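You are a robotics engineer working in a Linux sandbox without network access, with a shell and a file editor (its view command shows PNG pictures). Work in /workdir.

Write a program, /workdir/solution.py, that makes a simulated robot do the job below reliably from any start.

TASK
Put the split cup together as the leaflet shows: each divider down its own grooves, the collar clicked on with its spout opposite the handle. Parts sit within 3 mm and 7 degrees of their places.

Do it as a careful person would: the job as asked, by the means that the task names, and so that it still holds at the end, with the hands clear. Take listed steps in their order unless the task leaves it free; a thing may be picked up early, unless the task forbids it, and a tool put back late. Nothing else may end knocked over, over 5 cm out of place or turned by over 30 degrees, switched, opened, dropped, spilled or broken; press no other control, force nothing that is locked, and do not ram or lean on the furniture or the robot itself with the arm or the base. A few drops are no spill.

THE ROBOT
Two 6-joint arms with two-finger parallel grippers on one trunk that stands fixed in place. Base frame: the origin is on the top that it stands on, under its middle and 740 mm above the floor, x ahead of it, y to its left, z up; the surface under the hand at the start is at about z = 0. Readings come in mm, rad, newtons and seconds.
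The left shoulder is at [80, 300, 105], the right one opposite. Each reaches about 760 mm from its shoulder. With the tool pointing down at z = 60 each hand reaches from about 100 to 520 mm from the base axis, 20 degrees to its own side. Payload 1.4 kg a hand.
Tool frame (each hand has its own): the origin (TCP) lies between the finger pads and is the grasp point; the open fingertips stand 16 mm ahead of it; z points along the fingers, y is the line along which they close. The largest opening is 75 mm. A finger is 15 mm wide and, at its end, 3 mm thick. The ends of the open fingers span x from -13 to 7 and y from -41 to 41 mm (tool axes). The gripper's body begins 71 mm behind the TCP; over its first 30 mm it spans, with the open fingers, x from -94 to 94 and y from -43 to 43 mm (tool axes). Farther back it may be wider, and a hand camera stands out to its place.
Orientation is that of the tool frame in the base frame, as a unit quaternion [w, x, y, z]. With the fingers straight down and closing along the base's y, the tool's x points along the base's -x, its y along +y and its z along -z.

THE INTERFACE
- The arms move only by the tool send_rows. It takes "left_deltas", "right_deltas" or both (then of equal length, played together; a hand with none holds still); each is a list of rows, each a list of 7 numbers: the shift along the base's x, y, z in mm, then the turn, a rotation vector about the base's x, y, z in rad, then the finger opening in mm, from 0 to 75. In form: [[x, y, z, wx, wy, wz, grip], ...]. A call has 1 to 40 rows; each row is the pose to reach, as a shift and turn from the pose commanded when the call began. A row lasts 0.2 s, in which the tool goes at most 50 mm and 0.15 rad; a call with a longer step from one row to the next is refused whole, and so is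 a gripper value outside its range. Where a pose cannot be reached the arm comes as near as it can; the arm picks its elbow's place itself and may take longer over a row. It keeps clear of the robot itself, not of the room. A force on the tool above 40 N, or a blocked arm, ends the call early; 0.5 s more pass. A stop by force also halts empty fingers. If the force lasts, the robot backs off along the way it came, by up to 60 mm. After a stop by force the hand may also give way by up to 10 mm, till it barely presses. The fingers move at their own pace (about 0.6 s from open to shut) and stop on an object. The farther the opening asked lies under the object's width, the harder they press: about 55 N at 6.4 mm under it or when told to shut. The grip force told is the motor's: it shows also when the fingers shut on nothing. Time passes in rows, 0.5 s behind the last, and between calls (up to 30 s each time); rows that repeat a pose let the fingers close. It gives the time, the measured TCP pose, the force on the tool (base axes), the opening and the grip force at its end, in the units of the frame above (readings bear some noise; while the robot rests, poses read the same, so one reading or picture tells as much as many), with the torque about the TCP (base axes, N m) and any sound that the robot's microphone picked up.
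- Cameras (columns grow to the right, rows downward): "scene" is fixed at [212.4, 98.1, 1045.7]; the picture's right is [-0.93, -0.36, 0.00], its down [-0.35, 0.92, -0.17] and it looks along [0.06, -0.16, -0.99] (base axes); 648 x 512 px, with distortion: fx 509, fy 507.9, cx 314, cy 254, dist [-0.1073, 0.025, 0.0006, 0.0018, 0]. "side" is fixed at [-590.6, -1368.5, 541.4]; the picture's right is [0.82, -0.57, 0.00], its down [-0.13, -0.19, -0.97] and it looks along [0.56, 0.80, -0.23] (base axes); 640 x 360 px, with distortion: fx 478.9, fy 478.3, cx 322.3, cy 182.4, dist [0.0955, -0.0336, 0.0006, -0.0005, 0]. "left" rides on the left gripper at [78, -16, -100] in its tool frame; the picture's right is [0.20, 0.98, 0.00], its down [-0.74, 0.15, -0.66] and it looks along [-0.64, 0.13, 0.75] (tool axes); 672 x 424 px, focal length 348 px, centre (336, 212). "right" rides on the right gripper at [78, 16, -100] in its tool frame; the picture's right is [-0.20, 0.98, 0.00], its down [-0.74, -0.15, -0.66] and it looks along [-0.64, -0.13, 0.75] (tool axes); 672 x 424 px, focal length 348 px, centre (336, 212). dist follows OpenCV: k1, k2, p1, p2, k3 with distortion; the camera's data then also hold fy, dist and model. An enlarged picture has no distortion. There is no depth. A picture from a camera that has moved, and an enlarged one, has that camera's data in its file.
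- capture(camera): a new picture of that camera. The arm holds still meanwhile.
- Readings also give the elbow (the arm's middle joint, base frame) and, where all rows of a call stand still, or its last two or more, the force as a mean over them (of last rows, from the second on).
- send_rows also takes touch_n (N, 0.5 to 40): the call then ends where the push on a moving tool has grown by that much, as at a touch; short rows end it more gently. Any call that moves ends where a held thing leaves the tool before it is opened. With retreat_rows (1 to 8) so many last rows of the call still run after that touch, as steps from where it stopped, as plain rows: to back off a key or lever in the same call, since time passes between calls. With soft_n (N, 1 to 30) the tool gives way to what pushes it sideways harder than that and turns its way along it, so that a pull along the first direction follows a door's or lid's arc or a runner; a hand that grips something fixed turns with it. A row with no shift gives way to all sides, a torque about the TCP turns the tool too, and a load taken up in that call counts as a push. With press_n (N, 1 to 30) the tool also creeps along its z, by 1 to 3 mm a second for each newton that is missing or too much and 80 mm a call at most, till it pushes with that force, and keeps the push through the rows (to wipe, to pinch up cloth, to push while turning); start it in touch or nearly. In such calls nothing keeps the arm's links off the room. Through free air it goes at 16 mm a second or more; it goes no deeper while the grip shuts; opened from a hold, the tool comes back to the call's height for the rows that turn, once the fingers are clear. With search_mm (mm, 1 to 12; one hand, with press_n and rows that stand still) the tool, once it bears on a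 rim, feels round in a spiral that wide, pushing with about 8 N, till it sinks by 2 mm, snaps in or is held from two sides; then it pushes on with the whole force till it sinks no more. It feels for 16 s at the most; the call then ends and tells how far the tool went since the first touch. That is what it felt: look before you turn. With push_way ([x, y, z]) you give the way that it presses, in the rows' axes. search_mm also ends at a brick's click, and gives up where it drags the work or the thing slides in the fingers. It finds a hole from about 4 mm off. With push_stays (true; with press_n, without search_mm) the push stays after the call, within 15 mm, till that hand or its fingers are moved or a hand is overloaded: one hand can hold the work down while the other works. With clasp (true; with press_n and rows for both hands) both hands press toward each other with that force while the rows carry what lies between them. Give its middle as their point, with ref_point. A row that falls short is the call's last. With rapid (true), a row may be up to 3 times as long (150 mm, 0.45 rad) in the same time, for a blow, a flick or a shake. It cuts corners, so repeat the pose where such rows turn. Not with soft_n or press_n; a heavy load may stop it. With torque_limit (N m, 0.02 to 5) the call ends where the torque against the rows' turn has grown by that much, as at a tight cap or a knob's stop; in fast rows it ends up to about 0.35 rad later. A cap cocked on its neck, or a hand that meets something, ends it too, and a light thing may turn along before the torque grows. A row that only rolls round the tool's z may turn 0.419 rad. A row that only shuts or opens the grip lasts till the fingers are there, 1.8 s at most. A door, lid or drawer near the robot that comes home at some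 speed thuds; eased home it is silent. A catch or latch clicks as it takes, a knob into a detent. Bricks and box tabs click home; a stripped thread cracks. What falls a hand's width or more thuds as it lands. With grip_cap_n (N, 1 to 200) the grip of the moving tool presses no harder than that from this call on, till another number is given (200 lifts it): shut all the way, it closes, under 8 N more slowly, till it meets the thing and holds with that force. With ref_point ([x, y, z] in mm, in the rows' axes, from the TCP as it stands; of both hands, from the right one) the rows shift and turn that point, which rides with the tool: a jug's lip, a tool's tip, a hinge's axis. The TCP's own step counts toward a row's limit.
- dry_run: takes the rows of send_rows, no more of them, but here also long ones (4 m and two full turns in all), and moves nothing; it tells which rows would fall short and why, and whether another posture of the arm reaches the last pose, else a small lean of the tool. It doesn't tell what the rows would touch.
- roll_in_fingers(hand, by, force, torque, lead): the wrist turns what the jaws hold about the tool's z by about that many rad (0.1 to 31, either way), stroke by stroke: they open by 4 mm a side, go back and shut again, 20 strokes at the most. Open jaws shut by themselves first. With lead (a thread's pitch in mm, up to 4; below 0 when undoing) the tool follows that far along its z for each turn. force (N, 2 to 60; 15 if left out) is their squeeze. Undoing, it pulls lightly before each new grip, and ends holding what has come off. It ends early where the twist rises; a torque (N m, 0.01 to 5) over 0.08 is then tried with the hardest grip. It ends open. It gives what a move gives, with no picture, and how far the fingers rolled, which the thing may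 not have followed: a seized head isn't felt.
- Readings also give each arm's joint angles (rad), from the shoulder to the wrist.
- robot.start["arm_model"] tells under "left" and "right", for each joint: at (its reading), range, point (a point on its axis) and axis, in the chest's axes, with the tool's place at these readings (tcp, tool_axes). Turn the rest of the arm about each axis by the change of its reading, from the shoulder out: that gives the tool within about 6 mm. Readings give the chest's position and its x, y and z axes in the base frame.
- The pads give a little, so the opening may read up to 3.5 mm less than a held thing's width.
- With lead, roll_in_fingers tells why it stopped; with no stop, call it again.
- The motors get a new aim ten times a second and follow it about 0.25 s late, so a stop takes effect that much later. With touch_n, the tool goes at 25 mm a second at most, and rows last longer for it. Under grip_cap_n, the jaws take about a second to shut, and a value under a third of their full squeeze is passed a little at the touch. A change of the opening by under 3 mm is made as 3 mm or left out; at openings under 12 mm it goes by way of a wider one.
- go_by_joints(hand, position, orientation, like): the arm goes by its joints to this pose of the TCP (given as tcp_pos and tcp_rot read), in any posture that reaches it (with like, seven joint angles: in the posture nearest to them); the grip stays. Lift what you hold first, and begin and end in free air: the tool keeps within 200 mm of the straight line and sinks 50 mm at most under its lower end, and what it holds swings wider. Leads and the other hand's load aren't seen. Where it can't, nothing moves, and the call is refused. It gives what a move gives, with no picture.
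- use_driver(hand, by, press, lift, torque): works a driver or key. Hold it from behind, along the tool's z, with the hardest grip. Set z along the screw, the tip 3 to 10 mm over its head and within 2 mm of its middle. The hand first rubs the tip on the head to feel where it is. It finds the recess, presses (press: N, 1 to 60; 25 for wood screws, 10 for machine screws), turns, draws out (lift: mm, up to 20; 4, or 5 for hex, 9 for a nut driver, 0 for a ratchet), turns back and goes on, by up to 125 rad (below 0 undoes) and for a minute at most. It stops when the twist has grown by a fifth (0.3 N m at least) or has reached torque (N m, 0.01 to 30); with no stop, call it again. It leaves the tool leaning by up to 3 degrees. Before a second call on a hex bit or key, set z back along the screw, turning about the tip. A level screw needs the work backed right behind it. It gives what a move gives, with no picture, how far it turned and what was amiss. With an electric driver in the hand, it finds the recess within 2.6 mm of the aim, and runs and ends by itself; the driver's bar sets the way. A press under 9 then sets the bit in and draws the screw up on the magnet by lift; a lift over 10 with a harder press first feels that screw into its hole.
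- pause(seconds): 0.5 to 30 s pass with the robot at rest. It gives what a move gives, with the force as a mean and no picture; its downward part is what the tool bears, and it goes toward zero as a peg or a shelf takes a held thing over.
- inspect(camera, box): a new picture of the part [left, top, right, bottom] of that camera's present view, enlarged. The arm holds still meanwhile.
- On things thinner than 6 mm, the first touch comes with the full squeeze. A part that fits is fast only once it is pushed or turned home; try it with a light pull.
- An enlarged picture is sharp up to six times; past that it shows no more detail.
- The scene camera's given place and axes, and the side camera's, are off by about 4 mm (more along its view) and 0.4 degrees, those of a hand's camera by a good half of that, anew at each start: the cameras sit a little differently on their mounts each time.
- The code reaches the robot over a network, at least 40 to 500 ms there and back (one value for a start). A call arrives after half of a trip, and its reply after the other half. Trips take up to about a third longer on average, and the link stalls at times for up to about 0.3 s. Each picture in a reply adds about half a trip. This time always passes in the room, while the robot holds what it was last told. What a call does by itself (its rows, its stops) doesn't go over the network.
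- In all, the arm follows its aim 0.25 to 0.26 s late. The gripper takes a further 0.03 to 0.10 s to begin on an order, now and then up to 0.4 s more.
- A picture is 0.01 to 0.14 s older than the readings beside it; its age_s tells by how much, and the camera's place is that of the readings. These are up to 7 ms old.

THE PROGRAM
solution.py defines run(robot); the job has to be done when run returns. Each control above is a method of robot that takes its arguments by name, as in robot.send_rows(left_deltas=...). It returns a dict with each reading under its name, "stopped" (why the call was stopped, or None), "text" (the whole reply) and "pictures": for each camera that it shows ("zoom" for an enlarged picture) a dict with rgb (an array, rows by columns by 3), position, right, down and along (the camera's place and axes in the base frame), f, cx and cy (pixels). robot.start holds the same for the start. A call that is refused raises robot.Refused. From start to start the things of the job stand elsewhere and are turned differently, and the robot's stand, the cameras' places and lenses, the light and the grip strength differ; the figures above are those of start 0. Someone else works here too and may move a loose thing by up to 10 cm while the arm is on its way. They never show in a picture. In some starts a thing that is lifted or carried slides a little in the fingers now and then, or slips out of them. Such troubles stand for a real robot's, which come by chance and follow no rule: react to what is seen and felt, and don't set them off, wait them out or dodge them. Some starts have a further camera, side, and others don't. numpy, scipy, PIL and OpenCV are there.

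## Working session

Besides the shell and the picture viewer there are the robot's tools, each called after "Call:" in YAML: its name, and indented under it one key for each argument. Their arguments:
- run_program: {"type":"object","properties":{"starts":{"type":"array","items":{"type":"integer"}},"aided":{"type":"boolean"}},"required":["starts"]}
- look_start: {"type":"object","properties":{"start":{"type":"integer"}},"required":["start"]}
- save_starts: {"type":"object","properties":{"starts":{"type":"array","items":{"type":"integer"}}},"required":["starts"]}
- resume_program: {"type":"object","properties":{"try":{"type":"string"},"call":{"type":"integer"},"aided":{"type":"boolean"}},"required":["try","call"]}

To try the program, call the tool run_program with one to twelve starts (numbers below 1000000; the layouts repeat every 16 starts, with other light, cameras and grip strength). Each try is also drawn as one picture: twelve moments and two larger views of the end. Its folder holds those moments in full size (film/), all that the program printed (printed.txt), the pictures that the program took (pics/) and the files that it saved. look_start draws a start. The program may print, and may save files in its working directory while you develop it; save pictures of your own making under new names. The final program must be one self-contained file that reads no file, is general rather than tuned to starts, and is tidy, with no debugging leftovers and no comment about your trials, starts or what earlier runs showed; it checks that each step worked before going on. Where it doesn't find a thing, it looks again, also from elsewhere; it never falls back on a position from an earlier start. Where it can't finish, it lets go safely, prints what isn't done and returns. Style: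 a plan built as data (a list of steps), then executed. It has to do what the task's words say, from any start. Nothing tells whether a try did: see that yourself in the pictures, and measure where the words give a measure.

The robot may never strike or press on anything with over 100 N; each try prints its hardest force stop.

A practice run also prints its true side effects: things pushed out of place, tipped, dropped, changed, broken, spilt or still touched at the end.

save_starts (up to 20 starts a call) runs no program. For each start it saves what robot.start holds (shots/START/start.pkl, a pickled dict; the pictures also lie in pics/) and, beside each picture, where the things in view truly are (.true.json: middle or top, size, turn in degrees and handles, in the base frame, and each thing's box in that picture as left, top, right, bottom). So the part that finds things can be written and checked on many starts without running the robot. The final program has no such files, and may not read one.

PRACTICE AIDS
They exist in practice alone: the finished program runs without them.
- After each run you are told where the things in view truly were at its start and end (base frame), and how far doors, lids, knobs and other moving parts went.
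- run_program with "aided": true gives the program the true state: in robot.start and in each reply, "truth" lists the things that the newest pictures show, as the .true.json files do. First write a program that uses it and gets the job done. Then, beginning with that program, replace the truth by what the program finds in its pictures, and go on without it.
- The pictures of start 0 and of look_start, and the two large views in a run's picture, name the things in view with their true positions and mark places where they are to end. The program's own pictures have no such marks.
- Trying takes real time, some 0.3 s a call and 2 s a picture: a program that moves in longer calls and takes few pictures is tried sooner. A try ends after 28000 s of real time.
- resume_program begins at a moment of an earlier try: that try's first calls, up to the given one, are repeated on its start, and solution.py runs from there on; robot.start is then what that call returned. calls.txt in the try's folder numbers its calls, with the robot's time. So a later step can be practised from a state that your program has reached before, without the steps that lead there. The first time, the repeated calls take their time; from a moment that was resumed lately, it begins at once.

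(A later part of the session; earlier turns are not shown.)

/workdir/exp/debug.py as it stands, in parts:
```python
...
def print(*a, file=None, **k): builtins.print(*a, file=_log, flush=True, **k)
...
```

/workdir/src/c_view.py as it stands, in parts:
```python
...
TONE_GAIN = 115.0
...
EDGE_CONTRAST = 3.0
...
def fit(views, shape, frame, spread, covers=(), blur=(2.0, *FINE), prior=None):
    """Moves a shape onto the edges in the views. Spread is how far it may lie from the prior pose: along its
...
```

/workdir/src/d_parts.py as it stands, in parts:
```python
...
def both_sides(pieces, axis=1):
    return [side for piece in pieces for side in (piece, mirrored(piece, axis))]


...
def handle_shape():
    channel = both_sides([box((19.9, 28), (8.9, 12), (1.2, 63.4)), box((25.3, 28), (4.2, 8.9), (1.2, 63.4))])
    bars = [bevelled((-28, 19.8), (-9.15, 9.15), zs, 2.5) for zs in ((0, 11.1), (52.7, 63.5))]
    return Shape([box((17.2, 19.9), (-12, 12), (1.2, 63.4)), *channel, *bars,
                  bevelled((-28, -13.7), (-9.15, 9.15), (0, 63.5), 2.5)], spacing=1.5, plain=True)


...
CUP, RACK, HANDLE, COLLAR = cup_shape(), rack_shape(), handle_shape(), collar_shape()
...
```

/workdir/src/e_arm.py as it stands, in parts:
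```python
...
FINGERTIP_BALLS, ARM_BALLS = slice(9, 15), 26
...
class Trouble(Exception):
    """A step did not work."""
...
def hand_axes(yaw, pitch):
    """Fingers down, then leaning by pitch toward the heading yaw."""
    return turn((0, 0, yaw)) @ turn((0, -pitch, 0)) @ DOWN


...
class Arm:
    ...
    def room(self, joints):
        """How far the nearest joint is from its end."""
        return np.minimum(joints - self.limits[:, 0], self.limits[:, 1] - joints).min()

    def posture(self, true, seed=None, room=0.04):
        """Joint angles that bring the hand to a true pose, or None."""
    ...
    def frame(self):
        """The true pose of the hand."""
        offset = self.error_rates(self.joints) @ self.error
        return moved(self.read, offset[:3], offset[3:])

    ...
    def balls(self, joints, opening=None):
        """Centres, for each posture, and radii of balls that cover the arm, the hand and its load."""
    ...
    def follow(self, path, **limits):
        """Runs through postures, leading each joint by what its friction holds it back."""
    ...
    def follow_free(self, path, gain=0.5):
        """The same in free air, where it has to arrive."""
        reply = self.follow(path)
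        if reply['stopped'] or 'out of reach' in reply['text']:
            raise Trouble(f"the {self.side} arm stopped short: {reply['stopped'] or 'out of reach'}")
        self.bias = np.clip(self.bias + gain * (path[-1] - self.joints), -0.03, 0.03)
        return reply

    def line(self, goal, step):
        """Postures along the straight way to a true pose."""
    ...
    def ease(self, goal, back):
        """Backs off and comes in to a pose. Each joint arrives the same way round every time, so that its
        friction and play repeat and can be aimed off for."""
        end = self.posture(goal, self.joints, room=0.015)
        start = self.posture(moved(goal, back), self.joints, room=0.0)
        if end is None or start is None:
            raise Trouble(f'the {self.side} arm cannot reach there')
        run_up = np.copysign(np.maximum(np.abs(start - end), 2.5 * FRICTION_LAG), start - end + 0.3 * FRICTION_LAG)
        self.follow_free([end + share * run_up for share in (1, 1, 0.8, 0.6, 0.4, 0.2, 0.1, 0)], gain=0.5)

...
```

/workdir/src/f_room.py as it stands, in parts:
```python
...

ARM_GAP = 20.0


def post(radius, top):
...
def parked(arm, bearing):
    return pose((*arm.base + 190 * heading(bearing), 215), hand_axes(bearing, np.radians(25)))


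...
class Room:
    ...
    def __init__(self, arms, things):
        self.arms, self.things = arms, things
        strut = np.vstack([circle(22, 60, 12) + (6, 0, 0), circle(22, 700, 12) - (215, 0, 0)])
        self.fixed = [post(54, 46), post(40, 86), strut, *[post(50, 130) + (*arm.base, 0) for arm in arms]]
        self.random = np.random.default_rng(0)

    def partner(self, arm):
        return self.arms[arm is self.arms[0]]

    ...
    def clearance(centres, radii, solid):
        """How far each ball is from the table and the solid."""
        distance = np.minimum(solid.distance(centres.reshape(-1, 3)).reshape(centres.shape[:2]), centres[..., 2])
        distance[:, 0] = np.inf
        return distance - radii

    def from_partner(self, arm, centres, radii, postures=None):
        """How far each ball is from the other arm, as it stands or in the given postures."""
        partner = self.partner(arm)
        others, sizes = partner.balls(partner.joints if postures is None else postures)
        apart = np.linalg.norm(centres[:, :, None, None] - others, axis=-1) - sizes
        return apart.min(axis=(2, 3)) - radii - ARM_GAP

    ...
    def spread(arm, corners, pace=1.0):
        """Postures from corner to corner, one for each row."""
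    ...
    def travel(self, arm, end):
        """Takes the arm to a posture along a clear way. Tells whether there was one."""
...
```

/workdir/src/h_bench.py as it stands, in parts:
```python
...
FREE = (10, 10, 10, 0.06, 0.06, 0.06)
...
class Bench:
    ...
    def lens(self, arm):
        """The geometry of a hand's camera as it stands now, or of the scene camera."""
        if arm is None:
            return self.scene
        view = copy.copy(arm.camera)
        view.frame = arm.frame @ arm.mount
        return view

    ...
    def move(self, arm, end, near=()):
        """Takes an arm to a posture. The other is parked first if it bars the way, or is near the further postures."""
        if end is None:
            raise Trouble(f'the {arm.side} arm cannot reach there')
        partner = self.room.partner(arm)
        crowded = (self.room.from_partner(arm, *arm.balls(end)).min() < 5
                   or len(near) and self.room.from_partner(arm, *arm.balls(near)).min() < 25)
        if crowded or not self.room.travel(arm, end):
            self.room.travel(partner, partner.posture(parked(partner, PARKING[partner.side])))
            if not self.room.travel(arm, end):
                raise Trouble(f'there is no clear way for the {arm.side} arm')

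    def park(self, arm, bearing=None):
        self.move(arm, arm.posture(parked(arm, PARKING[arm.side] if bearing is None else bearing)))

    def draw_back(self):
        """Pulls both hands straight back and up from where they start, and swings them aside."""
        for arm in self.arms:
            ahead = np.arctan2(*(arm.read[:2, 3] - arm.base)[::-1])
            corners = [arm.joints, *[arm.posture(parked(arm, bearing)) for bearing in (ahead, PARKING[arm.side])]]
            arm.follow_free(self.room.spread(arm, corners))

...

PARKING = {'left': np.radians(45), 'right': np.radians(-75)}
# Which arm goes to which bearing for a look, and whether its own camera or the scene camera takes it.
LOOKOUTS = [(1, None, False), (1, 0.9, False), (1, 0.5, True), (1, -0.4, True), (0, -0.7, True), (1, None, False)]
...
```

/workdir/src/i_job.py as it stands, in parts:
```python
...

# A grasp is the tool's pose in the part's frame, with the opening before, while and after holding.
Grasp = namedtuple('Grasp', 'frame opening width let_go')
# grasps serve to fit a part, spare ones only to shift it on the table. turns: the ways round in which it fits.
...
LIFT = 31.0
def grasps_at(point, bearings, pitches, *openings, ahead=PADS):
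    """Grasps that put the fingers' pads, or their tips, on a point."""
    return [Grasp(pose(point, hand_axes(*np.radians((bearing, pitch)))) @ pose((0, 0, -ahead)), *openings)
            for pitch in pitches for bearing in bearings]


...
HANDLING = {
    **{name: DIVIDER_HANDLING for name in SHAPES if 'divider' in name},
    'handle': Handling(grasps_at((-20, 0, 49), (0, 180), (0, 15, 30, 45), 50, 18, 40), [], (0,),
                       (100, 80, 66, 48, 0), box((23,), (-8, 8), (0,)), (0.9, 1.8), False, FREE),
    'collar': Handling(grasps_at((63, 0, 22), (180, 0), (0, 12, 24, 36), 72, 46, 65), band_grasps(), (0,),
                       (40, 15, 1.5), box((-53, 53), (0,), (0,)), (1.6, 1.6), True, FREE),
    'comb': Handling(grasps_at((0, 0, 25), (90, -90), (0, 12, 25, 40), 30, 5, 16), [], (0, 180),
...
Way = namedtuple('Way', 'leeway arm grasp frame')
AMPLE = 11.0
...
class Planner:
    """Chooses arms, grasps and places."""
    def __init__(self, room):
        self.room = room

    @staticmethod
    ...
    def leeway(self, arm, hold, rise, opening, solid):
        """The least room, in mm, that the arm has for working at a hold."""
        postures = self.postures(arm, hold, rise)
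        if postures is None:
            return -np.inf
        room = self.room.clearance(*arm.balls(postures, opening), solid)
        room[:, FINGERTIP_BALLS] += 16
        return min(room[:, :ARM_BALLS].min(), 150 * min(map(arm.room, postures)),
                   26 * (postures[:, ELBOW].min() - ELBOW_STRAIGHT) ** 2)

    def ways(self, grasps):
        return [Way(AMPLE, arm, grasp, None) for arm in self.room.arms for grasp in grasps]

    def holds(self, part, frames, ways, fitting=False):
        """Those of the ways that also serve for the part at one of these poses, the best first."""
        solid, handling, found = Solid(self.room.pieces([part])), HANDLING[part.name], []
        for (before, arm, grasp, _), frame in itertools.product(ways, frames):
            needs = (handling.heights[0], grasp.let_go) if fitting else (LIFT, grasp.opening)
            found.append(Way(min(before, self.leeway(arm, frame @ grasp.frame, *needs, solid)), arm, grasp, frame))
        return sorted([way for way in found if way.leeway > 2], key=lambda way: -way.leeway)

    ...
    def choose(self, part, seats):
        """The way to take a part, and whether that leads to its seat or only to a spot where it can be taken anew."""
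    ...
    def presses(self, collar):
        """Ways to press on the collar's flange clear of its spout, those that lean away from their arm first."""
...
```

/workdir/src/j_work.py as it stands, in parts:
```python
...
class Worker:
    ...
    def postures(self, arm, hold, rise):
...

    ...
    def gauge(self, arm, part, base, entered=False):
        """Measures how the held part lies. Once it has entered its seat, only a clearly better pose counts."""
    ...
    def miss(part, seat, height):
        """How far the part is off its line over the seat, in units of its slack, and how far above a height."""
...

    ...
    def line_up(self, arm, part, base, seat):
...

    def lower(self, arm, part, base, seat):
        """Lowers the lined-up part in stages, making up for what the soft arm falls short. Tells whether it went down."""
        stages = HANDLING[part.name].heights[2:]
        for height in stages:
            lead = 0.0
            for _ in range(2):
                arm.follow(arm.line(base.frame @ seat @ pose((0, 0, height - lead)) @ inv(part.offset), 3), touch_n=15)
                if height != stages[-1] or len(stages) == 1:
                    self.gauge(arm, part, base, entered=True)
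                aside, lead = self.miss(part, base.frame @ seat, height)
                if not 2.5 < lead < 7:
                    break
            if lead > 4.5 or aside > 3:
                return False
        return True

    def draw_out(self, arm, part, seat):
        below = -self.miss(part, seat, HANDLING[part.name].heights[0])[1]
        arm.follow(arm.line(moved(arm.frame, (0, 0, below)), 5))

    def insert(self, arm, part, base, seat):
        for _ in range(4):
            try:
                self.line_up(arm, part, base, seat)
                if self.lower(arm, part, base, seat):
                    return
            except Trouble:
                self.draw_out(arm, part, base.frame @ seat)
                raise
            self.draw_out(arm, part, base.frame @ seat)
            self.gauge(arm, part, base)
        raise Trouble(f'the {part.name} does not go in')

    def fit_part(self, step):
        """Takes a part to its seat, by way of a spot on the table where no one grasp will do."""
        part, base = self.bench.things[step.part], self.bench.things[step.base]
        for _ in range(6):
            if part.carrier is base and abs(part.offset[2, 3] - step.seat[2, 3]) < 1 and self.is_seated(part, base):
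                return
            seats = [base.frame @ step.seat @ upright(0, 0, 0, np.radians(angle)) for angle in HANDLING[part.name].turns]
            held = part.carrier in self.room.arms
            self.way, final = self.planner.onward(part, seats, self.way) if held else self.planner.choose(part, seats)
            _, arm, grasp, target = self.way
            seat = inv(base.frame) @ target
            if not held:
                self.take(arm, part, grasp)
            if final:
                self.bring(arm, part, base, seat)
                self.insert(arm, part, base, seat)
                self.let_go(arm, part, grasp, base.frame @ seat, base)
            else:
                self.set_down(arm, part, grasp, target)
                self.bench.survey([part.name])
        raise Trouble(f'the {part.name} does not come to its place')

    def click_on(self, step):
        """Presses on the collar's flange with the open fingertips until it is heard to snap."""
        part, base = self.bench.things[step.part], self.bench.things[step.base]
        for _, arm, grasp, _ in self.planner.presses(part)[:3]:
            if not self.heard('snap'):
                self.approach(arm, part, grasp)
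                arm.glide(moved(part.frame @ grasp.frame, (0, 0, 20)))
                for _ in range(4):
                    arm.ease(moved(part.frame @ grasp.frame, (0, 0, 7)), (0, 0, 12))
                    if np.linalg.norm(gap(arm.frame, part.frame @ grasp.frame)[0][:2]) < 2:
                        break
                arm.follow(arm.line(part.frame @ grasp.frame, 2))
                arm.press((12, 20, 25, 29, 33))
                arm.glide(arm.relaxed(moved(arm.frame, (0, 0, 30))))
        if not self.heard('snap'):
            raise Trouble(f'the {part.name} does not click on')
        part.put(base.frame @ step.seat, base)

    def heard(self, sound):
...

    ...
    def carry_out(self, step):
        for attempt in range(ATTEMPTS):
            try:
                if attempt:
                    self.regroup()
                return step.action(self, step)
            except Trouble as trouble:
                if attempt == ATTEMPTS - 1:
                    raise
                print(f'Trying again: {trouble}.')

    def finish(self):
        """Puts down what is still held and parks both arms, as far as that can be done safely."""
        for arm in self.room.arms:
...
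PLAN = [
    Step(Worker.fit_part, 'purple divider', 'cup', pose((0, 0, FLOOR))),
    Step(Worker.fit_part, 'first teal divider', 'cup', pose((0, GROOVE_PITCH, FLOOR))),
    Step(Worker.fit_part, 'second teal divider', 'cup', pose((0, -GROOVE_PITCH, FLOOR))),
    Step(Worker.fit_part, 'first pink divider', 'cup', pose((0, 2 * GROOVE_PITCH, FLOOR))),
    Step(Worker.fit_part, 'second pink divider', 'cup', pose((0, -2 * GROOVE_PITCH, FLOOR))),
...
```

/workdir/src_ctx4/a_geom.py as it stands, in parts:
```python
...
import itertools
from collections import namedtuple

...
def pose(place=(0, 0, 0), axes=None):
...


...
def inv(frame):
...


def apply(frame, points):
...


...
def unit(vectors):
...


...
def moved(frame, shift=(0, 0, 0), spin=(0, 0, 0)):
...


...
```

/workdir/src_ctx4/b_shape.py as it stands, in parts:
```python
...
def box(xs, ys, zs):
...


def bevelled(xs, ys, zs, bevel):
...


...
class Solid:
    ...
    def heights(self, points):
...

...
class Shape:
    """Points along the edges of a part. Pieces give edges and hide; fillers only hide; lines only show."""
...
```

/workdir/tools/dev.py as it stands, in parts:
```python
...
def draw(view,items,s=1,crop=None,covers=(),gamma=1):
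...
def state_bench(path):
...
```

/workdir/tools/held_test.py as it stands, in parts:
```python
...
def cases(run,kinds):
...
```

```bash
cd /workdir; python3 tools/summ.py runs/022_start{37,39,49,52,53,54,55,56,57,58} | cut -c1-135
```

```text
===== runs/022_start37
  #12 left sees rack share 0.81 hand off [-14.7   4.2  -0.5] [1.3 0.1 5.4]
     gauges 3 worstERR 0.6 minshare 0.59
#135 t=436 CHOOSE handle: right lee 11 w 18 pitch 0 bearing 0 final False to [235.   -3.3   0. ] y-60.0 t[0. 0.]
  #159 left sees handle share 0.45 hand off [0. 0. 0.] [0. 0. 0.]
Trying again: the handle is not where it was.
  #168 left sees handle share 0.57 hand off [-16.1  -2.8   4.6] [-3.7 -1.   0.9]
     gauges 10 worstERR 1.5 minshare 0.73
     gauges 4 worstERR 2.8 minshare 0.55
END calls 306 t=992
===== runs/022_start39
#60 t=232 CHOOSE second teal divider: right lee 11 w 3 pitch 45 bearing 0 final True to [324.6 -60.1   5.4] y88.7 t[-0.  0.]
  #155 left sees handle share 0.59 hand off [-0.1 -2.8 -1.2] [ 0.9  1.  -0.6]
#186 t=705 CHOOSE collar: right lee 11 w 46 pitch 24 bearing 0 final False to [ 138.2 -143.1    0. ] y-50.0 t[0. 0.]
  #215 travel left -> [195.9 433.8 216.9] off [ -45.1 -635.  -146.2] no clear way
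Trying again: there is no clear way for the left arm.
  #228 travel left -> [195.9 433.8 216.9] off [ -61.5 -616.9 -114.1] no clear way
Trying again: there is no clear way for the left arm.
  #241 travel left -> [195.9 433.8 216.9] off [ -61.5 -616.9 -114.1] no clear way
Trying again: there is no clear way for the left arm.
  #254 travel left -> [195.9 433.8 216.9] off [ -61.5 -616.9 -114.1] no clear way
Trying again: there is no clear way for the left arm.
  #267 travel left -> [195.9 433.8 216.9] off [ -61.5 -616.9 -114.1] no clear way
Trying again: there is no clear way for the left arm.
  #280 travel left -> [195.9 433.8 216.9] off [ -61.5 -616.9 -114.1] no clear way
Stopped: there is no clear way for the left arm. Not done: collar, comb.
END calls 280 t=878
===== runs/022_start49
#92 t=350 CHOOSE first pink divider: left lee 9 w 3 pitch 45 bearing 0 final True to [ 376.2 -123.6    5. ] y-44.7 t[0. 0.]
#147 t=550 CHOOSE handle: right lee 11 w 18 pitch 0 bearing 180 final False to [317.1  -6.5   0. ] y-50.0 t[0. 0.]
     gauges 19 worstERR 6.0 minshare 0.60
#244 t=1000 CHOOSE collar: right lee 11 w 13 pitch 38 bearing -145 final False to [ 355.4 -352.2    0. ] y170.0 t[-0.  0.]
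     gauges 3 worstERR 0.7 minshare 0.56
END calls 359 t=1441
===== runs/022_start52
#138 t=457 CHOOSE handle: right lee 8 w 18 pitch 0 bearing 0 final False to [252.9  70.2   0. ] y-50.0 t[0. 0.]
     gauges 3 worstERR 2.0 minshare 0.53
END calls 268 t=870
===== runs/022_start53
#146 t=484 CHOOSE handle: right lee 11 w 18 pitch 0 bearing 0 final False to [284.9  31.9   0. ] y-50.0 t[0. 0.]
     gauges 3 worstERR 0.8 minshare 0.57
END calls 280 t=908
===== runs/022_start54
#122 t=395 CHOOSE second pink divider: left lee 5 w 3 pitch 52 bearing 180 final True to [ 335.8 -176.1    5.2] y134.8 t[-0.  0.]
#148 t=479 CHOOSE handle: right lee 11 w 18 pitch 30 bearing 0 final False to [366.6  42.6   0. ] y-10.0 t[0. 0.]
     gauges 5 worstERR 4.4 minshare 0.64
     gauges 4 worstERR 0.4 minshare 0.52
  SEATED comb True [-0.2  0.3 -1. ] 0.39 ERR [-0.6  0.  -0. ] yaw -0.0 tilts 0,0
     gauges 3 worstERR 0.8 minshare 0.53
END calls 300 t=975
===== runs/022_start55
  #24 right sees cup share 0.66 hand off [  5.8   6.1 -13.3] [-2.6  0.5 -1.8]
#63 t=221 CHOOSE second teal divider: right lee 11 w 3 pitch 52 bearing 0 final True to [326.5 -55.4   5.2] y89.3 t[0. 0.]
#188 t=657 CHOOSE collar: right lee 11 w 46 pitch 24 bearing 0 final False to [ 138.1 -143.1    0. ] y-50.0 t[0. 0.]
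  #225 travel left -> [196.2 433.6 216.1] off [ -42.7 -635.  -144.4] no clear way
Trying again: there is no clear way for the left arm.
  #243 travel left -> [196.2 433.6 216.1] off [ -59.1 -617.2 -112.4] no clear way
Trying again: there is no clear way for the left arm.
  #261 travel left -> [196.2 433.6 216.1] off [ -59.1 -617.2 -112.4] no clear way
Trying again: there is no clear way for the left arm.
  #279 travel left -> [196.2 433.6 216.1] off [ -59.1 -617.2 -112.4] no clear way
Trying again: there is no clear way for the left arm.
  #297 travel left -> [196.2 433.6 216.1] off [ -59.1 -617.2 -112.4] no clear way
Trying again: there is no clear way for the left arm.
  #315 travel left -> [196.2 433.6 216.1] off [ -59.1 -617.2 -112.4] no clear way
Stopped: there is no clear way for the left arm. Not done: collar, comb.
END calls 315 t=890
===== runs/022_start56
  #21 right sees cup share 0.69 hand off [  0.4 -17.4  -8.2] [-0.1  5.1 -4.8]
#138 t=437 CHOOSE handle: right lee 11 w 18 pitch 0 bearing 180 final False to [210.1  40.3   0. ] y-60.0 t[0. 0.]
Trying again: the right arm cannot reach there.
Trying again: the right arm cannot reach there.
END calls 300 t=997
===== runs/022_start57
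#135 t=423 CHOOSE handle: right lee 11 w 18 pitch 0 bearing 0 final False to [252.9  70.2   0. ] y-50.0 t[0. 0.]
#185 t=579 CHOOSE collar: right lee 11 w 46 pitch 0 bearing 180 final False to [179.8 -28.9   0. ] y-70.0 t[0. 0.]
     gauges 4 worstERR 2.0 minshare 0.58
END calls 288 t=925
===== runs/022_start58
     gauges 8 worstERR 1.1 minshare 0.54
     gauges 3 worstERR 1.7 minshare 0.58
END calls 252 t=839
```

```bash
cd /workdir; sed -n '/STEP 6/,/Trying/p' runs/022_start39/log.txt | cut -c1-200 | head -24; echo; grep -B7 "Trying" runs/022_start56/log.txt | cut -c1-200; echo; sed -n '/STEP 5/,/STEP 6/p' runs/022_start49/log.txt | grep "held\| at " | sed 's/tool-in-part.*REL/REL/' | cut -c1-130 | head -34
```

```text
#186 ===== STEP 6 fit_part collar
#186 t=705 CHOOSE collar: right lee 11 w 46 pitch 24 bearing 0 final False to [ 138.2 -143.1    0. ] y-50.0 t[0. 0.]
  #188 travel right -> [ 516.2 -398.5   75.8] off [ 0.   0.2 -2.7] 
  #189 right sees collar share 0.82 hand off [1.6 1.2 0.5] [0.8 1.3 0.5]
  #195 travel right -> [ 177.2 -189.9   56.1] off [-0.3  0.2  0.8] 
  #201 travel left -> [195.9 433.8 216.9] off [-1.3  0.9 -2.3] 
  #203 travel right -> [ 108.9 -483.7  215. ] off [ 0.4  0.3 -0. ] 
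#205 find collar True last share 0.75 [ 137.6 -143.3    0. ] y-48.9 t[-0.  0.]
#205 t=778 CHOOSE collar: left lee 11 w 46 pitch 36 bearing 0 final True to [342.8 -60.6  86.3] y-92.9 t[-0.  0.]
  #205 travel right -> [ 108.9 -483.7  215. ] off [ 0.4  0.3 -0. ] 
   dry: left hand would fall short: row 32 (row 32: the arm would meet the other arm; short by 20.0 mm and 0.035 rad; no clear posture reaches the last pose from here; it does with the tool turned by 
   dry: left hand would fall short: row 36 (row 36: the arm would meet the other arm; short by 18.0 mm and 0.035 rad; no clear posture reaches the last pose from here; it does with the tool turned by 
   dry: left hand would fall short: row 35 (row 35: the arm would meet the other arm; short by 28.0 mm and 0.052 rad; no clear posture reaches the last pose from here; it does with the tool turned by 
   dry: left hand would fall short: row 33 (row 33: the arm would meet the other arm; short by 16.0 mm and 0.035 rad; no clear posture reaches the last pose from here; it does with the tool turned by 
   dry: left hand would fall short: row 36 (row 36: the arm would meet the other arm; short by 24.0 mm and 0.035 rad; no clear posture reaches the last pose from here; it does with the tool turned by 
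   dry: left hand would fall short: row 37 (row 37: the arm would meet the other arm; short by 32.0 mm and 0.07 rad; no clear posture reaches the last pose from here; it does with the tool turned by [
   dry: left hand would fall short: row 34 (row 34: the arm would meet the other arm; short by 20.0 mm and 0.035 rad; no clear posture reaches the last pose from here; it does with the tool turned by 
   dry: left hand would fall short: row 33 (row 33: the arm would meet the other arm; short by 19.0 mm and 0.035 rad; no clear posture reaches the last pose from here; it does with the tool turned by 
   dry: left hand would fall short: row 30 (row 30: the arm would meet the other arm; short by 28.0 mm and 0.017 rad; no clear posture reaches the last pose from here; it does with the tool turned by 
   dry: left hand would fall short: row 36 (row 36: the arm would meet the other arm; short by 24.0 mm and 0.035 rad; no clear posture reaches the last pose from here; it does with the tool turned by 
  #215 travel left -> [195.9 433.8 216.9] off [ -45.1 -635.  -146.2] no clear way
Trying again: there is no clear way for the left arm.
#218 ===== STEP 6 fit_part collar
#218 t=796 CHOOSE collar: left lee 11 w 46 pitch 36 bearing 0 final True to [342.9 -60.1  86.2] y-92.5 t[0. 0.]

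  #198 right sees collar share 0.83 hand off [1.9 5.6 0.1] [-0.6  0.2  0.7]
  #206 travel left -> [227.    4.6 176.2] off [-0.9  0.6  0.2] 
  #207 left sees cup share 0.70 hand off [-3.  -0.8 -0.9] [ 0.3 -0.9  0.7]
  #210 travel right -> [ 337.4 -127.   155.8] off [-0.3  0.4 -2.2] 
  #210 travel left -> [224.    3.9 175.3] off [-0.9  0.6  0.2] 
  held collar x1 share 0.79 tool-in-part [56.6 -2.6 25.9] pitch 1.6 w 45.2 F [-4.4 -3.9 -4.4] REL [  5.4   1.5 131.9] y2.1 t[ 1.8 -0.3] ERR [ 0.2 -0.9 -0.1] yaw 2.1 tilts 1,0
    #212 at 40: aside 4.0 above 5.7 [5.4 1.5]
Trying again: the right arm cannot reach there.
--
#219 t=709 CHOOSE collar: right lee 11 w 46 pitch 0 bearing 0 final True to [337.7 -63.6  86.2] y-90.9 t[0. 0.]
  #221 travel left -> [237.5  22.2 225.1] off [ 2.4 -1.1  2.1] 
  #222 left sees cup share 0.71 hand off [-4.2 -0.2 -0.1] [0.3 0.4 1.2]
  #224 travel right -> [ 335.9 -127.5  152.7] off [0.7 0.8 1.5] 
  #224 travel left -> [233.3  21.9 225. ] off [ 2.4 -1.1  2.1] 
  held collar x1 share 0.75 tool-in-part [56.1 -1.8 26.2] pitch 1.4 w 45.1 F [-2.4 -2.4 -1.8] REL [  7.2  -0.3 127.4] y1.9 t[ 1.  -0.2] ERR [-0.5 -1.5 -0.3] yaw 1.9 tilts 0,0
    #226 at 40: aside 4.7 above 1.2 [ 7.2 -0.3]
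Trying again: the right arm cannot reach there.

  held handle x1 share 0.65 REL [-80.9  -1.2 114. ] y1.7 t[0.7 2.3] ERR [ 6.   2.3 -2.8] yaw 0.7 tilts 0,0
    #183 at 80: aside 1.2 above 0.0 [0.2 2. ]
  held handle x1 share 0.67 REL [-83.6  -0.3  99.2] y-0.3 t[-0.3 -1.3] ERR [ 3.8  1.7 -2.6] yaw 0.7 tilts 3,0
    #185 at 80: aside 1.1 above 0.5 [-0.9 -0.3]
    #186 at 80: aside 0.3 above -2.1 [0.2 0.4]
  held handle x1 share 0.67 REL [-82.5   0.7  96.7] y0.2 t[0.6 0. ] ERR [ 4.2  1.8 -2.1] yaw 1.2 tilts 2,0
    #188 at 80: aside 0.5 above -2.3 [0.2 0.7]
  held handle x1 share 0.65 REL [-82.4   1.1  88.3] y-0.1 t[-0.4 -0.3] ERR [ 3.   1.3 -1.5] yaw 0.9 tilts 2,0
    #191 at 66: aside 0.7 above 3.6 [0.3 1.1]
  held handle x1 share 0.66 REL [-82.3   1.9  82.4] y-0.0 t[-0.3 -0.2] ERR [ 3.6  1.6 -2.3] yaw 1.0 tilts 2,0
    #194 at 66: aside 1.2 above -2.3 [0.4 1.9]
  held handle x1 share 0.66 REL [-81.9   1.7  67.6] y-0.4 t[-0.4 -0.3] ERR [ 2.2  0.8 -2.1] yaw 0.6 tilts 2,0
    #197 at 48: aside 1.3 above 1.0 [0.9 1.7]
    #198 at 0: aside 2.3 above 7.2 [ 2.  -0.5]
    #198 at 100: aside 2.3 above -92.8 [ 2.  -0.5]
  held handle x1 share 0.67 REL [-76.5   0.9 120.4] y-0.5 t[-1.1  2.5] ERR [ 5.5  2.1 -2.4] yaw 0.5 tilts 2,0
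    #202 at 80: aside 0.4 above 1.6 [0.3 0.4]
  held handle x1 share 0.66 REL [-83.7  -2.8 100.6] y-0.7 t[-0.6 -1.5] ERR [ 3.5  1.7 -2.2] yaw 0.3 tilts 3,0
    #204 at 80: aside 2.1 above 2.1 [-1.  -2.8]
    #205 at 80: aside 0.3 above 0.3 [-0.  -0.5]
  held handle x1 share 0.67 REL [-82.5  -0.   98.5] y0.0 t[0.4 0.2] ERR [ 4.3  1.1 -2.2] yaw 0.0 tilts 1,0
    #207 at 80: aside 0.3 above -0.4 [ 0.2 -0. ]
  held handle x1 share 0.63 REL [-82.    1.2  88.1] y-0.5 t[-0.4 -0.3] ERR [ 2.7  1.5 -1.6] yaw -0.5 tilts 2,0
    #210 at 66: aside 1.0 above 3.5 [0.7 1.2]
  held handle x1 share 0.65 REL [-83.3   0.8  80.7] y-0.1 t[-0.2 -0.1] ERR [ 2.6  0.9 -2.1] yaw 0.9 tilts 2,0
    #213 at 66: aside 0.8 above -4.0 [-0.6  0.8]
  held handle x1 share 0.66 REL [-81.7   1.8  69.1] y-0.6 t[-0.4  0. ] ERR [ 2.7 -0.  -2.6] yaw 0.4 tilts 2,0
    #216 at 48: aside 1.6 above 2.5 [1.1 1.8]
  held handle x1 share 0.66 REL [-81.6   1.9  65.5] y-0.1 t[-0.6 -0.1] ERR [ 2.7 -0.  -2.2] yaw -0.1 tilts 2,0
    #219 at 48: aside 1.6 above -1.0 [1.1 1.9]
    #220 at 0: aside 2.8 above 8.2 [2.5 0.2]
    #220 at 100: aside 2.8 above -91.8 [2.5 0.2]
  held handle x1 share 0.67 REL [-76.7   1.9 119.6] y-0.2 t[-1.   2.3] ERR [ 5.2  2.  -3.2] yaw 0.8 tilts 2,0
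    #224 at 80: aside 0.6 above 1.4 [-0.5  0.4]
```

```bash
cd /workdir; cat > /tmp/g.py <<'EOF'
exec(open('/workdir/tools/held_test.py').read())
def hshape(e,b=2.5):
    channel = both_sides([box((19.9, 28-e), (8.9, 12-e), (1.2+e, 63.4-e)), box((25.3, 28-e), (4.2, 8.9), (1.2+e, 63.4-e))])
    bars = [bevelled((-28+e, 19.8), (-9.15+e, 9.15-e), zs, b) for zs in ((e, 11.1-e), (52.7+e, 63.5-e))]
    return Shape([box((17.2+e, 19.9), (-12+e, 12-e), (1.2+e, 63.4-e)), *channel, *bars, bevelled((-28+e, -13.7-e), (-9.15+e, 9.15-e), (e, 63.5-e), b)], spacing=1.5, plain=True)
C=[]
for run in ['019_start34','019_start36','021_start38','021_start41','021_start43','021_start49','021_start51']+['022_start%d'%k for k in (37,39,49,52,53,54,55,56,57,58)]:
    L=[r for r in cases(run,['handle']) if 94<(inv(r['things']['cup'])@r['frame'])[2,3]<104]
    C+=L[-1:]
S={e:hshape(e) for e in (0,.2,.4)}
for r in C:
    v=r['V'][0];w=unit(r['true']-v.eye);R=r['things']['cup'][:3,:3]
    o=f"{r['run'][2:]} d{np.linalg.norm(r['true']-v.eye):.0f} w{(R.T@w).round(1)}"
    for e,sh in S.items():
        F,s=fit(r['V'],sh,r['frame'],FREE,r['covers']);d=apply(F,r['shape'].middle)-r['true']
        o+=f" | {d@w:.1f} {(R.T@d).round(1)} {s:.2f}"
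    print(o)
r=[r for r in C if r['run']=='022_start49'][0]
cv2.imwrite('v/h.png',draw(r['V'][0],[(HANDLE,r['frame'])],1.5,covers=r['covers'],gamma=.6))
EOF
time python3 /tmp/g.py
```

```text
9_start34 d290 w[-0.5  0.7 -0.4] | -0.2 [0.6 0.4 0.3] 0.72 | -3.9 [ 2.4 -2.4  1.9] 0.65 | -7.6 [ 4.3 -5.2  3.4] 0.62
9_start36 d295 w[-0.5  0.8 -0.4] | 1.2 [-1.3  0.2 -0.8] 0.68 | -2.6 [ 0.5 -2.6  0.9] 0.68 | -6.1 [ 2.1 -5.3  2.4] 0.62
1_start38 d265 w[-0.3  0.9 -0.4] | 3.3 [-1.4  2.8 -1. ] 0.75 | 0.2 [-0.4  0.   0. ] 0.76 | -2.7 [ 0.5 -2.6  1. ] 0.73
1_start41 d305 w[-0.6  0.7 -0.4] | -0.5 [0.9 0.2 0.1] 0.72 | -4.1 [ 3.1 -2.3  1.4] 0.70 | -8.0 [ 5.6 -4.9  3. ] 0.65
1_start43 d273 w[-0.6  0.7 -0.3] | 1.3 [-1.   0.9 -0.1] 0.74 | -1.9 [ 0.8 -1.5  0.9] 0.70 | -5.1 [ 2.7 -3.9  2. ] 0.65
1_start49 d274 w[-0.4  0.9 -0.4] | 2.7 [-1.   2.4 -0.6] 0.74 | -0.7 [ 0.2 -0.5  0.5] 0.74 | -3.7 [ 1.3 -3.1  1.6] 0.72
1_start51 d290 w[-0.6  0.8 -0.3] | 1.1 [-0.1  1.1 -0.8] 0.73 | -2.0 [ 1.6 -1.4 -0. ] 0.73 | -5.3 [ 3.4 -4.   0.9] 0.70
2_start37 d306 w[-0.5  0.7 -0.5] | 0.4 [-0.7  0.   0. ] 0.75 | -3.2 [ 1.2 -2.6  1.7] 0.73 | -6.6 [ 2.9 -5.   3.2] 0.67
2_start39 d276 w[-0.6  0.7 -0.5] | -0.1 [-0.2 -0.4 -0.2] 0.72 | -2.8 [ 1.5 -2.2  1.1] 0.69 | -4.7 [ 2.7 -3.3  1.9] 0.65
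2_start49 d261 w[ 0.4  0.8 -0.5] | 3.8 [ 1.9  2.4 -2.5] 0.66 | 1.3 [ 0.9  0.4 -1.4] 0.59 | -1.4 [-0.1 -1.9 -0.3] 0.55
2_start52 d280 w[-0.6  0.6 -0.5] | -0.5 [ 0.2 -0.4  0.2] 0.68 | -3.5 [ 2.  -2.4  1.7] 0.67 | -5.1 [ 3.1 -3.3  2.4] 0.61
2_start53 d289 w[-0.6  0.6 -0.5] | 1.0 [-0.1  0.7 -1. ] 0.62 | -1.9 [ 1.6 -1.2  0.4] 0.59 | -4.1 [ 3.  -2.6  1.4] 0.56
2_start54 d307 w[ 0.3  0.8 -0.6] | 4.3 [ 1.6  3.  -2.7] 0.71 | 3.0 [ 1.2  1.8 -2.1] 0.68 | 2.0 [ 0.8  0.9 -1.9] 0.69
2_start55 d279 w[-0.6  0.6 -0.5] | 0.8 [-0.1  0.5 -0.8] 0.64 | -2.0 [ 1.6 -1.3  0.6] 0.63 | -4.8 [ 3.3 -2.9  2. ] 0.58
2_start56 d305 w[-0.6  0.7 -0.5] | 0.1 [-0.4 -0.3 -0.4] 0.74 | -3.5 [ 1.7 -2.9  1.3] 0.72 | -6.7 [ 3.4 -5.1  2.8] 0.67
2_start57 d306 w[-0.6  0.7 -0.5] | -0.4 [ 0.9 -0.4 -0.8] 0.68 | -4.0 [ 2.8 -3.   0.9] 0.71 | -7.2 [ 4.5 -5.2  2.4] 0.62
2_start58 d285 w[-0.6  0.6 -0.5] | 0.1 [-0.  -0.1 -0.3] 0.71 | -2.3 [ 1.4 -1.7  0.8] 0.68 | -4.7 [ 2.9 -3.1  2. ] 0.66
real	0m6.334s
user	0m10.579s
sys	0m0.160s
```

View /workdir/v/h.png

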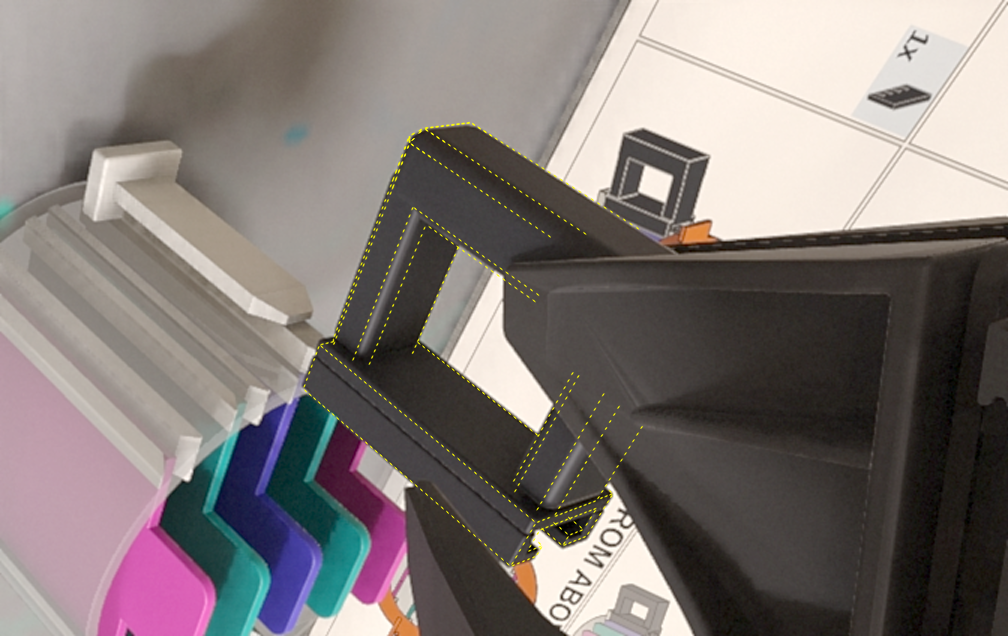

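```bash
cd /workdir; python3 - <<'EOF'
s=open('/tmp/g.py').read();s=s[:s.index('S={e:')]
s+='''
def variant(g):
    def edges_across(profile):
        lin=255*((profile-10).clip(0)/255)**g
        steps=(profile[:,2:]-profile[:,:-2])/2
        slope,contrast=np.linalg.norm(lin[:,2:]-lin[:,:-2],axis=2),np.linalg.norm(steps/profile[:,1:-1],axis=2)[:,1:-1]*TONE_GAIN
        before,here,after=slope[:,:-2],slope[:,1:-1],slope[:,2:]
        peak=(here>before)&(here>=after)
        fine=0.5*(before-after)/np.minimum(before-2*here+after,-1e-6)
        strength=np.where(peak,contrast**2/(contrast**2+EDGE_CONTRAST**2),0)
        return np.arange(peak.shape[1])-peak.shape[1]//2+np.where(peak,fine,0),strength**2
    globals()['edges_across']=edges_across
for g in (1,1.5,2.2):
    variant(g);D=[]
    for r in C:
        v=r['V'][0];w=unit(r['true']-v.eye);F,s=fit(r['V'],HANDLE,r['frame'],FREE,r['covers']);D.append((apply(F,r['shape'].middle)-r['true'])@w)
    print(g,np.round(D,1),'sd %.2f'%np.std(D))
'''
open('/tmp/g2.py','w').write(s)
EOF
python3 /tmp/g2.py
cat > /tmp/c.py <<'EOF'
exec(open('/workdir/tools/dev.py').read())
b=state_bench('022_start39/state_6_218');L,R=b.arms;P=Planner(b.room);c=b.things['collar']
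way,fin=P.choose(c,[b.things['cup'].frame@PLAN[6].seat]);q=P.postures(L,c.frame@way.grasp.frame,LIFT)
print(way.arm.side,b.room.from_partner(L,*L.balls(q)).min(1),b.room.from_partner(L,*L.balls(q)).argmin(1), R.joints)
ce,ra=L.balls(q[0]);ot,si=R.balls(R.joints);d=np.linalg.norm(ce[0][:,None]-ot[0],axis=-1)-si-ra[:,None];i,j=np.unravel_index(d.argmin(),d.shape);print(i,j,ce[0][i],ot[0][j],d.min())
b=state_bench('022_start39/state_2_');L,R=b.arms;P=Planner(b.room);c=b.things['second teal divider']
print(L.error.round(3));print([(w.arm.side,round(w.leeway),round(np.degrees(np.arccos(-w.grasp.frame[2,2])))) for w in P.holds(c,[c.frame],P.ways(HANDLING[c.name].grasps))])
for g in HANDLING[c.name].grasps:
    q=P.postures(L,c.frame@g.frame,LIFT)
    if q is not None: print(q.round(2))
EOF
python3 /tmp/c.py
```

```text
1 [-0.2  1.2  3.3 -0.5  1.3  2.7  1.1  0.4 -0.1  3.8 -0.5  1.   4.3  0.8  0.1 -0.4  0.1] sd 1.49
1.5 [-0.8  0.4  2.6 -1.1  0.6  1.8  0.5 -0.4 -0.5  3.3 -1.   0.2  3.8  0.5 -0.7 -1.2 -0.4] sd 1.50
2.2 [-1.5 -0.3  1.9 -1.8  0.   1.  -0.3 -1.2 -0.7  2.8 -1.7 -0.4  3.2  0.2 -1.  -1.9 -0.8] sd 1.49
left [-17.24  -5.2  -14.47] [7 7 7] [-1.35 -0.47  1.83  1.31  1.51 -0.  ]
7 1 [ 103.56 -168.91  264.52] [  46.24 -237.78  269.82] 2.761024371279376
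[-0.01  0.02  0.01  0.08 -0.    0.04 -0.03  1.13 -0.14 17.35  3.53  3.53 -0.    0.02  0.01]
[('left', 11, 45), ('left', 11, 52), ('left', 11, 60), ('right', 11, 45), ('right', 11, 52), ('right', 4, 60)]
[[ 0.   -0.03  1.82  1.22  0.79 -1.64]
 [ 0.13 -0.04  1.97  0.95  0.8  -1.46]
 [ 0.13 -0.05  1.86  1.07  0.8  -1.46]]
[[-0.08  0.01  1.84  1.26  0.67 -1.77]
 [ 0.07 -0.02  2.    0.95  0.67 -1.54]
 [ 0.07 -0.04  1.89  1.08  0.67 -1.54]]
[[-0.16  0.09  1.86  1.34  0.55 -1.96]
 [-0.    0.02  2.02  0.98  0.53 -1.66]
 [-0.   -0.    1.92  1.11  0.53 -1.66]]
```

```bash
cd /workdir; cat > tools/ed.py <<'EOF'
def edit(p,*pairs):
    p='/workdir/'+p;s=open(p).read()
    for a,b in pairs:
        assert s.count(a)==1,(p,a,s.count(a)); s=s.replace(a,b)
    open(p,'w').write(s)
def between(p,a,b,new):
    p='/workdir/'+p;s=open(p).read();i=s.index(a);j=s.index(b,i) if b else len(s);open(p,'w').write(s[:i]+new+s[j:])
EOF
python3 - <<'EOF'
exec(open('/workdir/tools/ed.py').read())
edit('src/a_geom.py',("from collections import namedtuple","from collections import Counter, namedtuple"))
edit('src/d_parts.py',
("box((19.9, 28), (8.9, 12), (1.2, 63.4)), box((25.3, 28), (4.2, 8.9), (1.2, 63.4))","box((19.9, 27.95), (8.9, 11.95), (1.25, 63.35)), box((25.3, 27.95), (4.2, 8.9), (1.25, 63.35))"),
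("bevelled((-28, 19.8), (-9.15, 9.15), zs, 2.5) for zs in ((0, 11.1), (52.7, 63.5))","bevelled((-27.95, 19.8), (-9.1, 9.1), zs, 2.5) for zs in ((0.05, 11.05), (52.75, 63.45))"),
("box((17.2, 19.9), (-12, 12), (1.2, 63.4))","box((17.25, 19.9), (-11.95, 11.95), (1.25, 63.35))"),
("bevelled((-28, -13.7), (-9.15, 9.15), (0, 63.5), 2.5)","bevelled((-27.95, -13.75), (-9.1, 9.1), (0.05, 63.45), 2.5)"))
edit('src/e_arm.py',
("start = self.posture(moved(goal, back), self.joints, room=0.0)","start = self.posture(moved(goal, back), self.joints, room=-1)"),
("        self.follow_free([end + share * run_up","        run_up = np.clip(end + run_up, self.limits[:, 0] + 0.012, self.limits[:, 1] - 0.012) - end\n        self.follow_free([end + share * run_up"))
edit('src/f_room.py',
("ARM_GAP = 20.0\n","ARM_GAP = 20.0\nPARKING = {'left': np.radians(45), 'right': np.radians(-75)}\n"),
("        self.random = np.random.default_rng(0)\n","        self.rests = {arm: arm.posture(parked(arm, PARKING[arm.side])) for arm in arms}\n        self.random = np.random.default_rng(0)\n"))
edit('src/h_bench.py',
("PARKING = {'left': np.radians(45), 'right': np.radians(-75)}\n",""),
("self.room.travel(partner, partner.posture(parked(partner, PARKING[partner.side])))","self.room.travel(partner, self.room.rests[partner])"),
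("self.move(arm, arm.posture(parked(arm, PARKING[arm.side] if bearing is None else bearing)))","self.move(arm, self.room.rests[arm] if bearing is None else arm.posture(parked(arm, bearing)))"),
("corners = [arm.joints, *[arm.posture(parked(arm, bearing)) for bearing in (ahead, PARKING[arm.side])]]\n            arm.follow_free(self.room.spread(arm, corners))",
 "arm.follow_free(self.room.spread(arm, [arm.joints, arm.posture(parked(arm, ahead)), self.room.rests[arm]]))"))
edit('src/i_job.py',
("# A grasp is the tool's pose in the part's frame, with the opening before, while and after holding.\nGrasp = namedtuple('Grasp', 'frame opening width let_go')",
 "# A grasp has a name, the tool's pose in the part's frame, and the opening before, while and after holding.\nGrasp = namedtuple('Grasp', 'name frame opening width let_go')"),
("return [Grasp(pose(point, hand_axes(*np.radians((bearing, pitch)))) @ pose((0, 0, -ahead)), *openings)\n            for pitch",
 "return [Grasp((bearing, pitch), pose(point, hand_axes(*np.radians((bearing, pitch)))) @ pose((0, 0, -ahead)), *openings)\n            for pitch"),
("(40, 15, 1.5)","(40, 15, 2, 1)"),
("        self.room = room\n","        self.room, self.setbacks = room, Counter()\n"),
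("""        room = self.room.clearance(*arm.balls(postures, opening), solid)
        room[:, FINGERTIP_BALLS] += 16
        return min(room[:, :ARM_BALLS].min(), 150 * min(map(arm.room, postures)),
""","""        balls = arm.balls(postures, opening)
        room = np.minimum(self.room.clearance(*balls, solid),
                          self.room.from_partner(arm, *balls, self.room.rests[self.room.partner(arm)]) - 8)
        room[:, FINGERTIP_BALLS] += 16
        return min(room[:, :ARM_BALLS].min(), 120 * min(map(arm.room, postures)),
"""),
("""            found.append(Way(min(before, self.leeway(arm, frame @ grasp.frame, *needs, solid)), arm, grasp, frame))
""","""            leeway = self.leeway(arm, frame @ grasp.frame, *needs, solid)
            found.append(Way(min(before, leeway, AMPLE - 3 * self.setbacks[part, arm, grasp.name]), arm, grasp, frame))
"""))
between('src/j_work.py',"    def lower(self","    def draw_out",'''    def lower(self, arm, part, base, seat):
        """Lowers the lined-up part in stages, making up for what the soft arm falls short. Tells whether it entered."""
        *checks, last = HANDLING[part.name].heights[2:]
        for height in (*checks, last):
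            above = 0.0
            for _ in range(2):
                arm.follow(arm.line(base.frame @ seat @ pose((0, 0, height - above)) @ inv(part.offset), 3), touch_n=15)
                if height in checks:
                    self.gauge(arm, part, base, entered=True)
                aside, above = self.miss(part, base.frame @ seat, height)
                if not 2.5 < above < (7 if height in checks else 15):
                    break
            if height in checks and (above > 4.5 or aside > 3):
                return False
        return True

''')
between('src/j_work.py',"    def insert(self","    def fit_part",'''    def insert(self, arm, part, base, seat):
        """Puts the part in. A camera judges depth worst, so each new go aims a little nearer to it or farther."""
        sight = (base.frame @ seat)[:3, 3] - self.bench.lens(self.watcher or arm).eye
        for depth in (0, 2.5, 0, -2.5):
            aim = moved(seat, depth * unit(sight * (1, 1, 0)) @ base.frame[:3, :3])
            try:
                self.line_up(arm, part, base, aim)
                if self.lower(arm, part, base, aim):
                    return
            except Trouble:
                self.draw_out(arm, part, base.frame @ seat)
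                raise
            self.draw_out(arm, part, base.frame @ seat)
            self.gauge(arm, part, base)
        raise Trouble(f'the {part.name} does not go in')

''')
edit('src/j_work.py',
("""                print(f'Trying again: {trouble}.')
""","""                print(f'Trying again: {trouble}.')
                if self.way and not isinstance(trouble, (Lost, Dropped)):
                    self.planner.setbacks[self.bench.things[step.part], self.way.arm, self.way.grasp.name] += 1
"""),
("""        for _, arm, grasp, _ in self.planner.presses(part)[:3]:
            if not self.heard('snap'):
""","""        for self.way in self.planner.presses(part)[:3]:
            _, arm, grasp, _ = self.way
            if not self.heard('snap'):
"""))
EOF
sh tools/build.sh debug; time python3 tools/plan_test.py 2 3 4 5 6 7 8 9 10 11 12 13 14 15 2>&1 | sed 's/ eye.*m\([0-9]*\).* \([0-9.]*s\)/ m\1 \2/' | tr '\n' ' ' | sed 's/start/\nstart/g; s/  */ /g' | cut -c1-220
```

```text
start 2 handle [4] w18 right p15 b0 [253. 70.] -20 ; [11] w18 left p15 b0 m108 1.7s collar [11] w46 right p0 b0 [ 189. -147.] -70 ; [11] w46 left p36 b0 m105 4.3s 
start 3 handle [11] w18 right p0 b0 [253. 70.] -50 ; [11] w18 left p15 b0 m114 1.0s collar [11] w46 right p12 b180 m111 0.6s 
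start 4 handle [9] w18 right p45 b180 [163. 18.] -70 ; [11] w18 left p15 b0 m108 1.1s collar [11] w46 right p12 b180 m111 0.6s 
start 5 handle [11] w18 right p0 b0 [210. 40.] -30 ; [11] w18 left p15 b0 m104 2.1s collar [11] w46 right p12 b180 m112 0.6s 
start 6 handle [11] w18 right p15 b0 [ 214. -123.] -40 ; [11] w18 left p30 b0 m100 3.0s collar [9] w46 right p0 b180 m108 0.6s comb [11] w5 right p12 b-90 m112 0.8s 
start 7 handle [11] w18 left p45 b0 m106 0.6s collar [8] w46 right p12 b0 [ 410. -300.] -120 ; [11] w46 right p12 b180 m113 8.0s 
start 8 handle [11] w18 right p0 b180 [210. 40.] -60 ; [11] w18 left p15 b0 m108 1.0s collar [11] w46 right p12 b0 [ 410. -300.] -120 ; [11] w46 right p12 b180 m112 4.3s 
start 9 handle [11] w18 right p0 b0 [210. 40.] -30 ; [11] w18 left p15 b0 m114 1.8s collar [11] w46 right p0 b180 [ 410. -300.] -180 ; [11] w46 right p12 b180 m110 4.2s 
start 10 handle [11] w18 left p30 b0 m113 0.6s collar [11] w46 right p12 b180 m112 0.6s 
start 11 handle [11] w18 right p0 b180 [ 214. -123.] -70 ; [11] w18 left p30 b0 m97 2.0s collar [11] w46 right p36 b0 m102 0.6s 
start 12 handle [11] w18 right p0 b180 [210. 40.] -60 ; [11] w18 left p15 b0 m113 1.1s collar [11] w46 right p0 b0 [ 410. -300.] -120 ; [11] w46 right p12 b180 m111 5.2s 
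start 13 handle [11] w18 right p15 b180 [210. 40.] -60 ; [11] w18 left p15 b0 m113 1.1s collar [11] w46 right p12 b180 m111 0.6s 
start 14 handle [6] w18 right p0 b180 [210. 40.] -60 ; [11] w18 left p15 b0 m113 1.0s collar [11] w46 right p0 b0 [ 410. -300.] -120 ; [11] w46 right p12 b180 m112 4.9s 
start 15 handle [11] w18 right p0 b180 [210. 40.] -60 ; [11] w18 left p15 b0 m114 1.0s collar [11] w46 right p12 b180 m110 0.6s 
real	1m55.427s
user	2m23.250s
sys	0m3.429s
```

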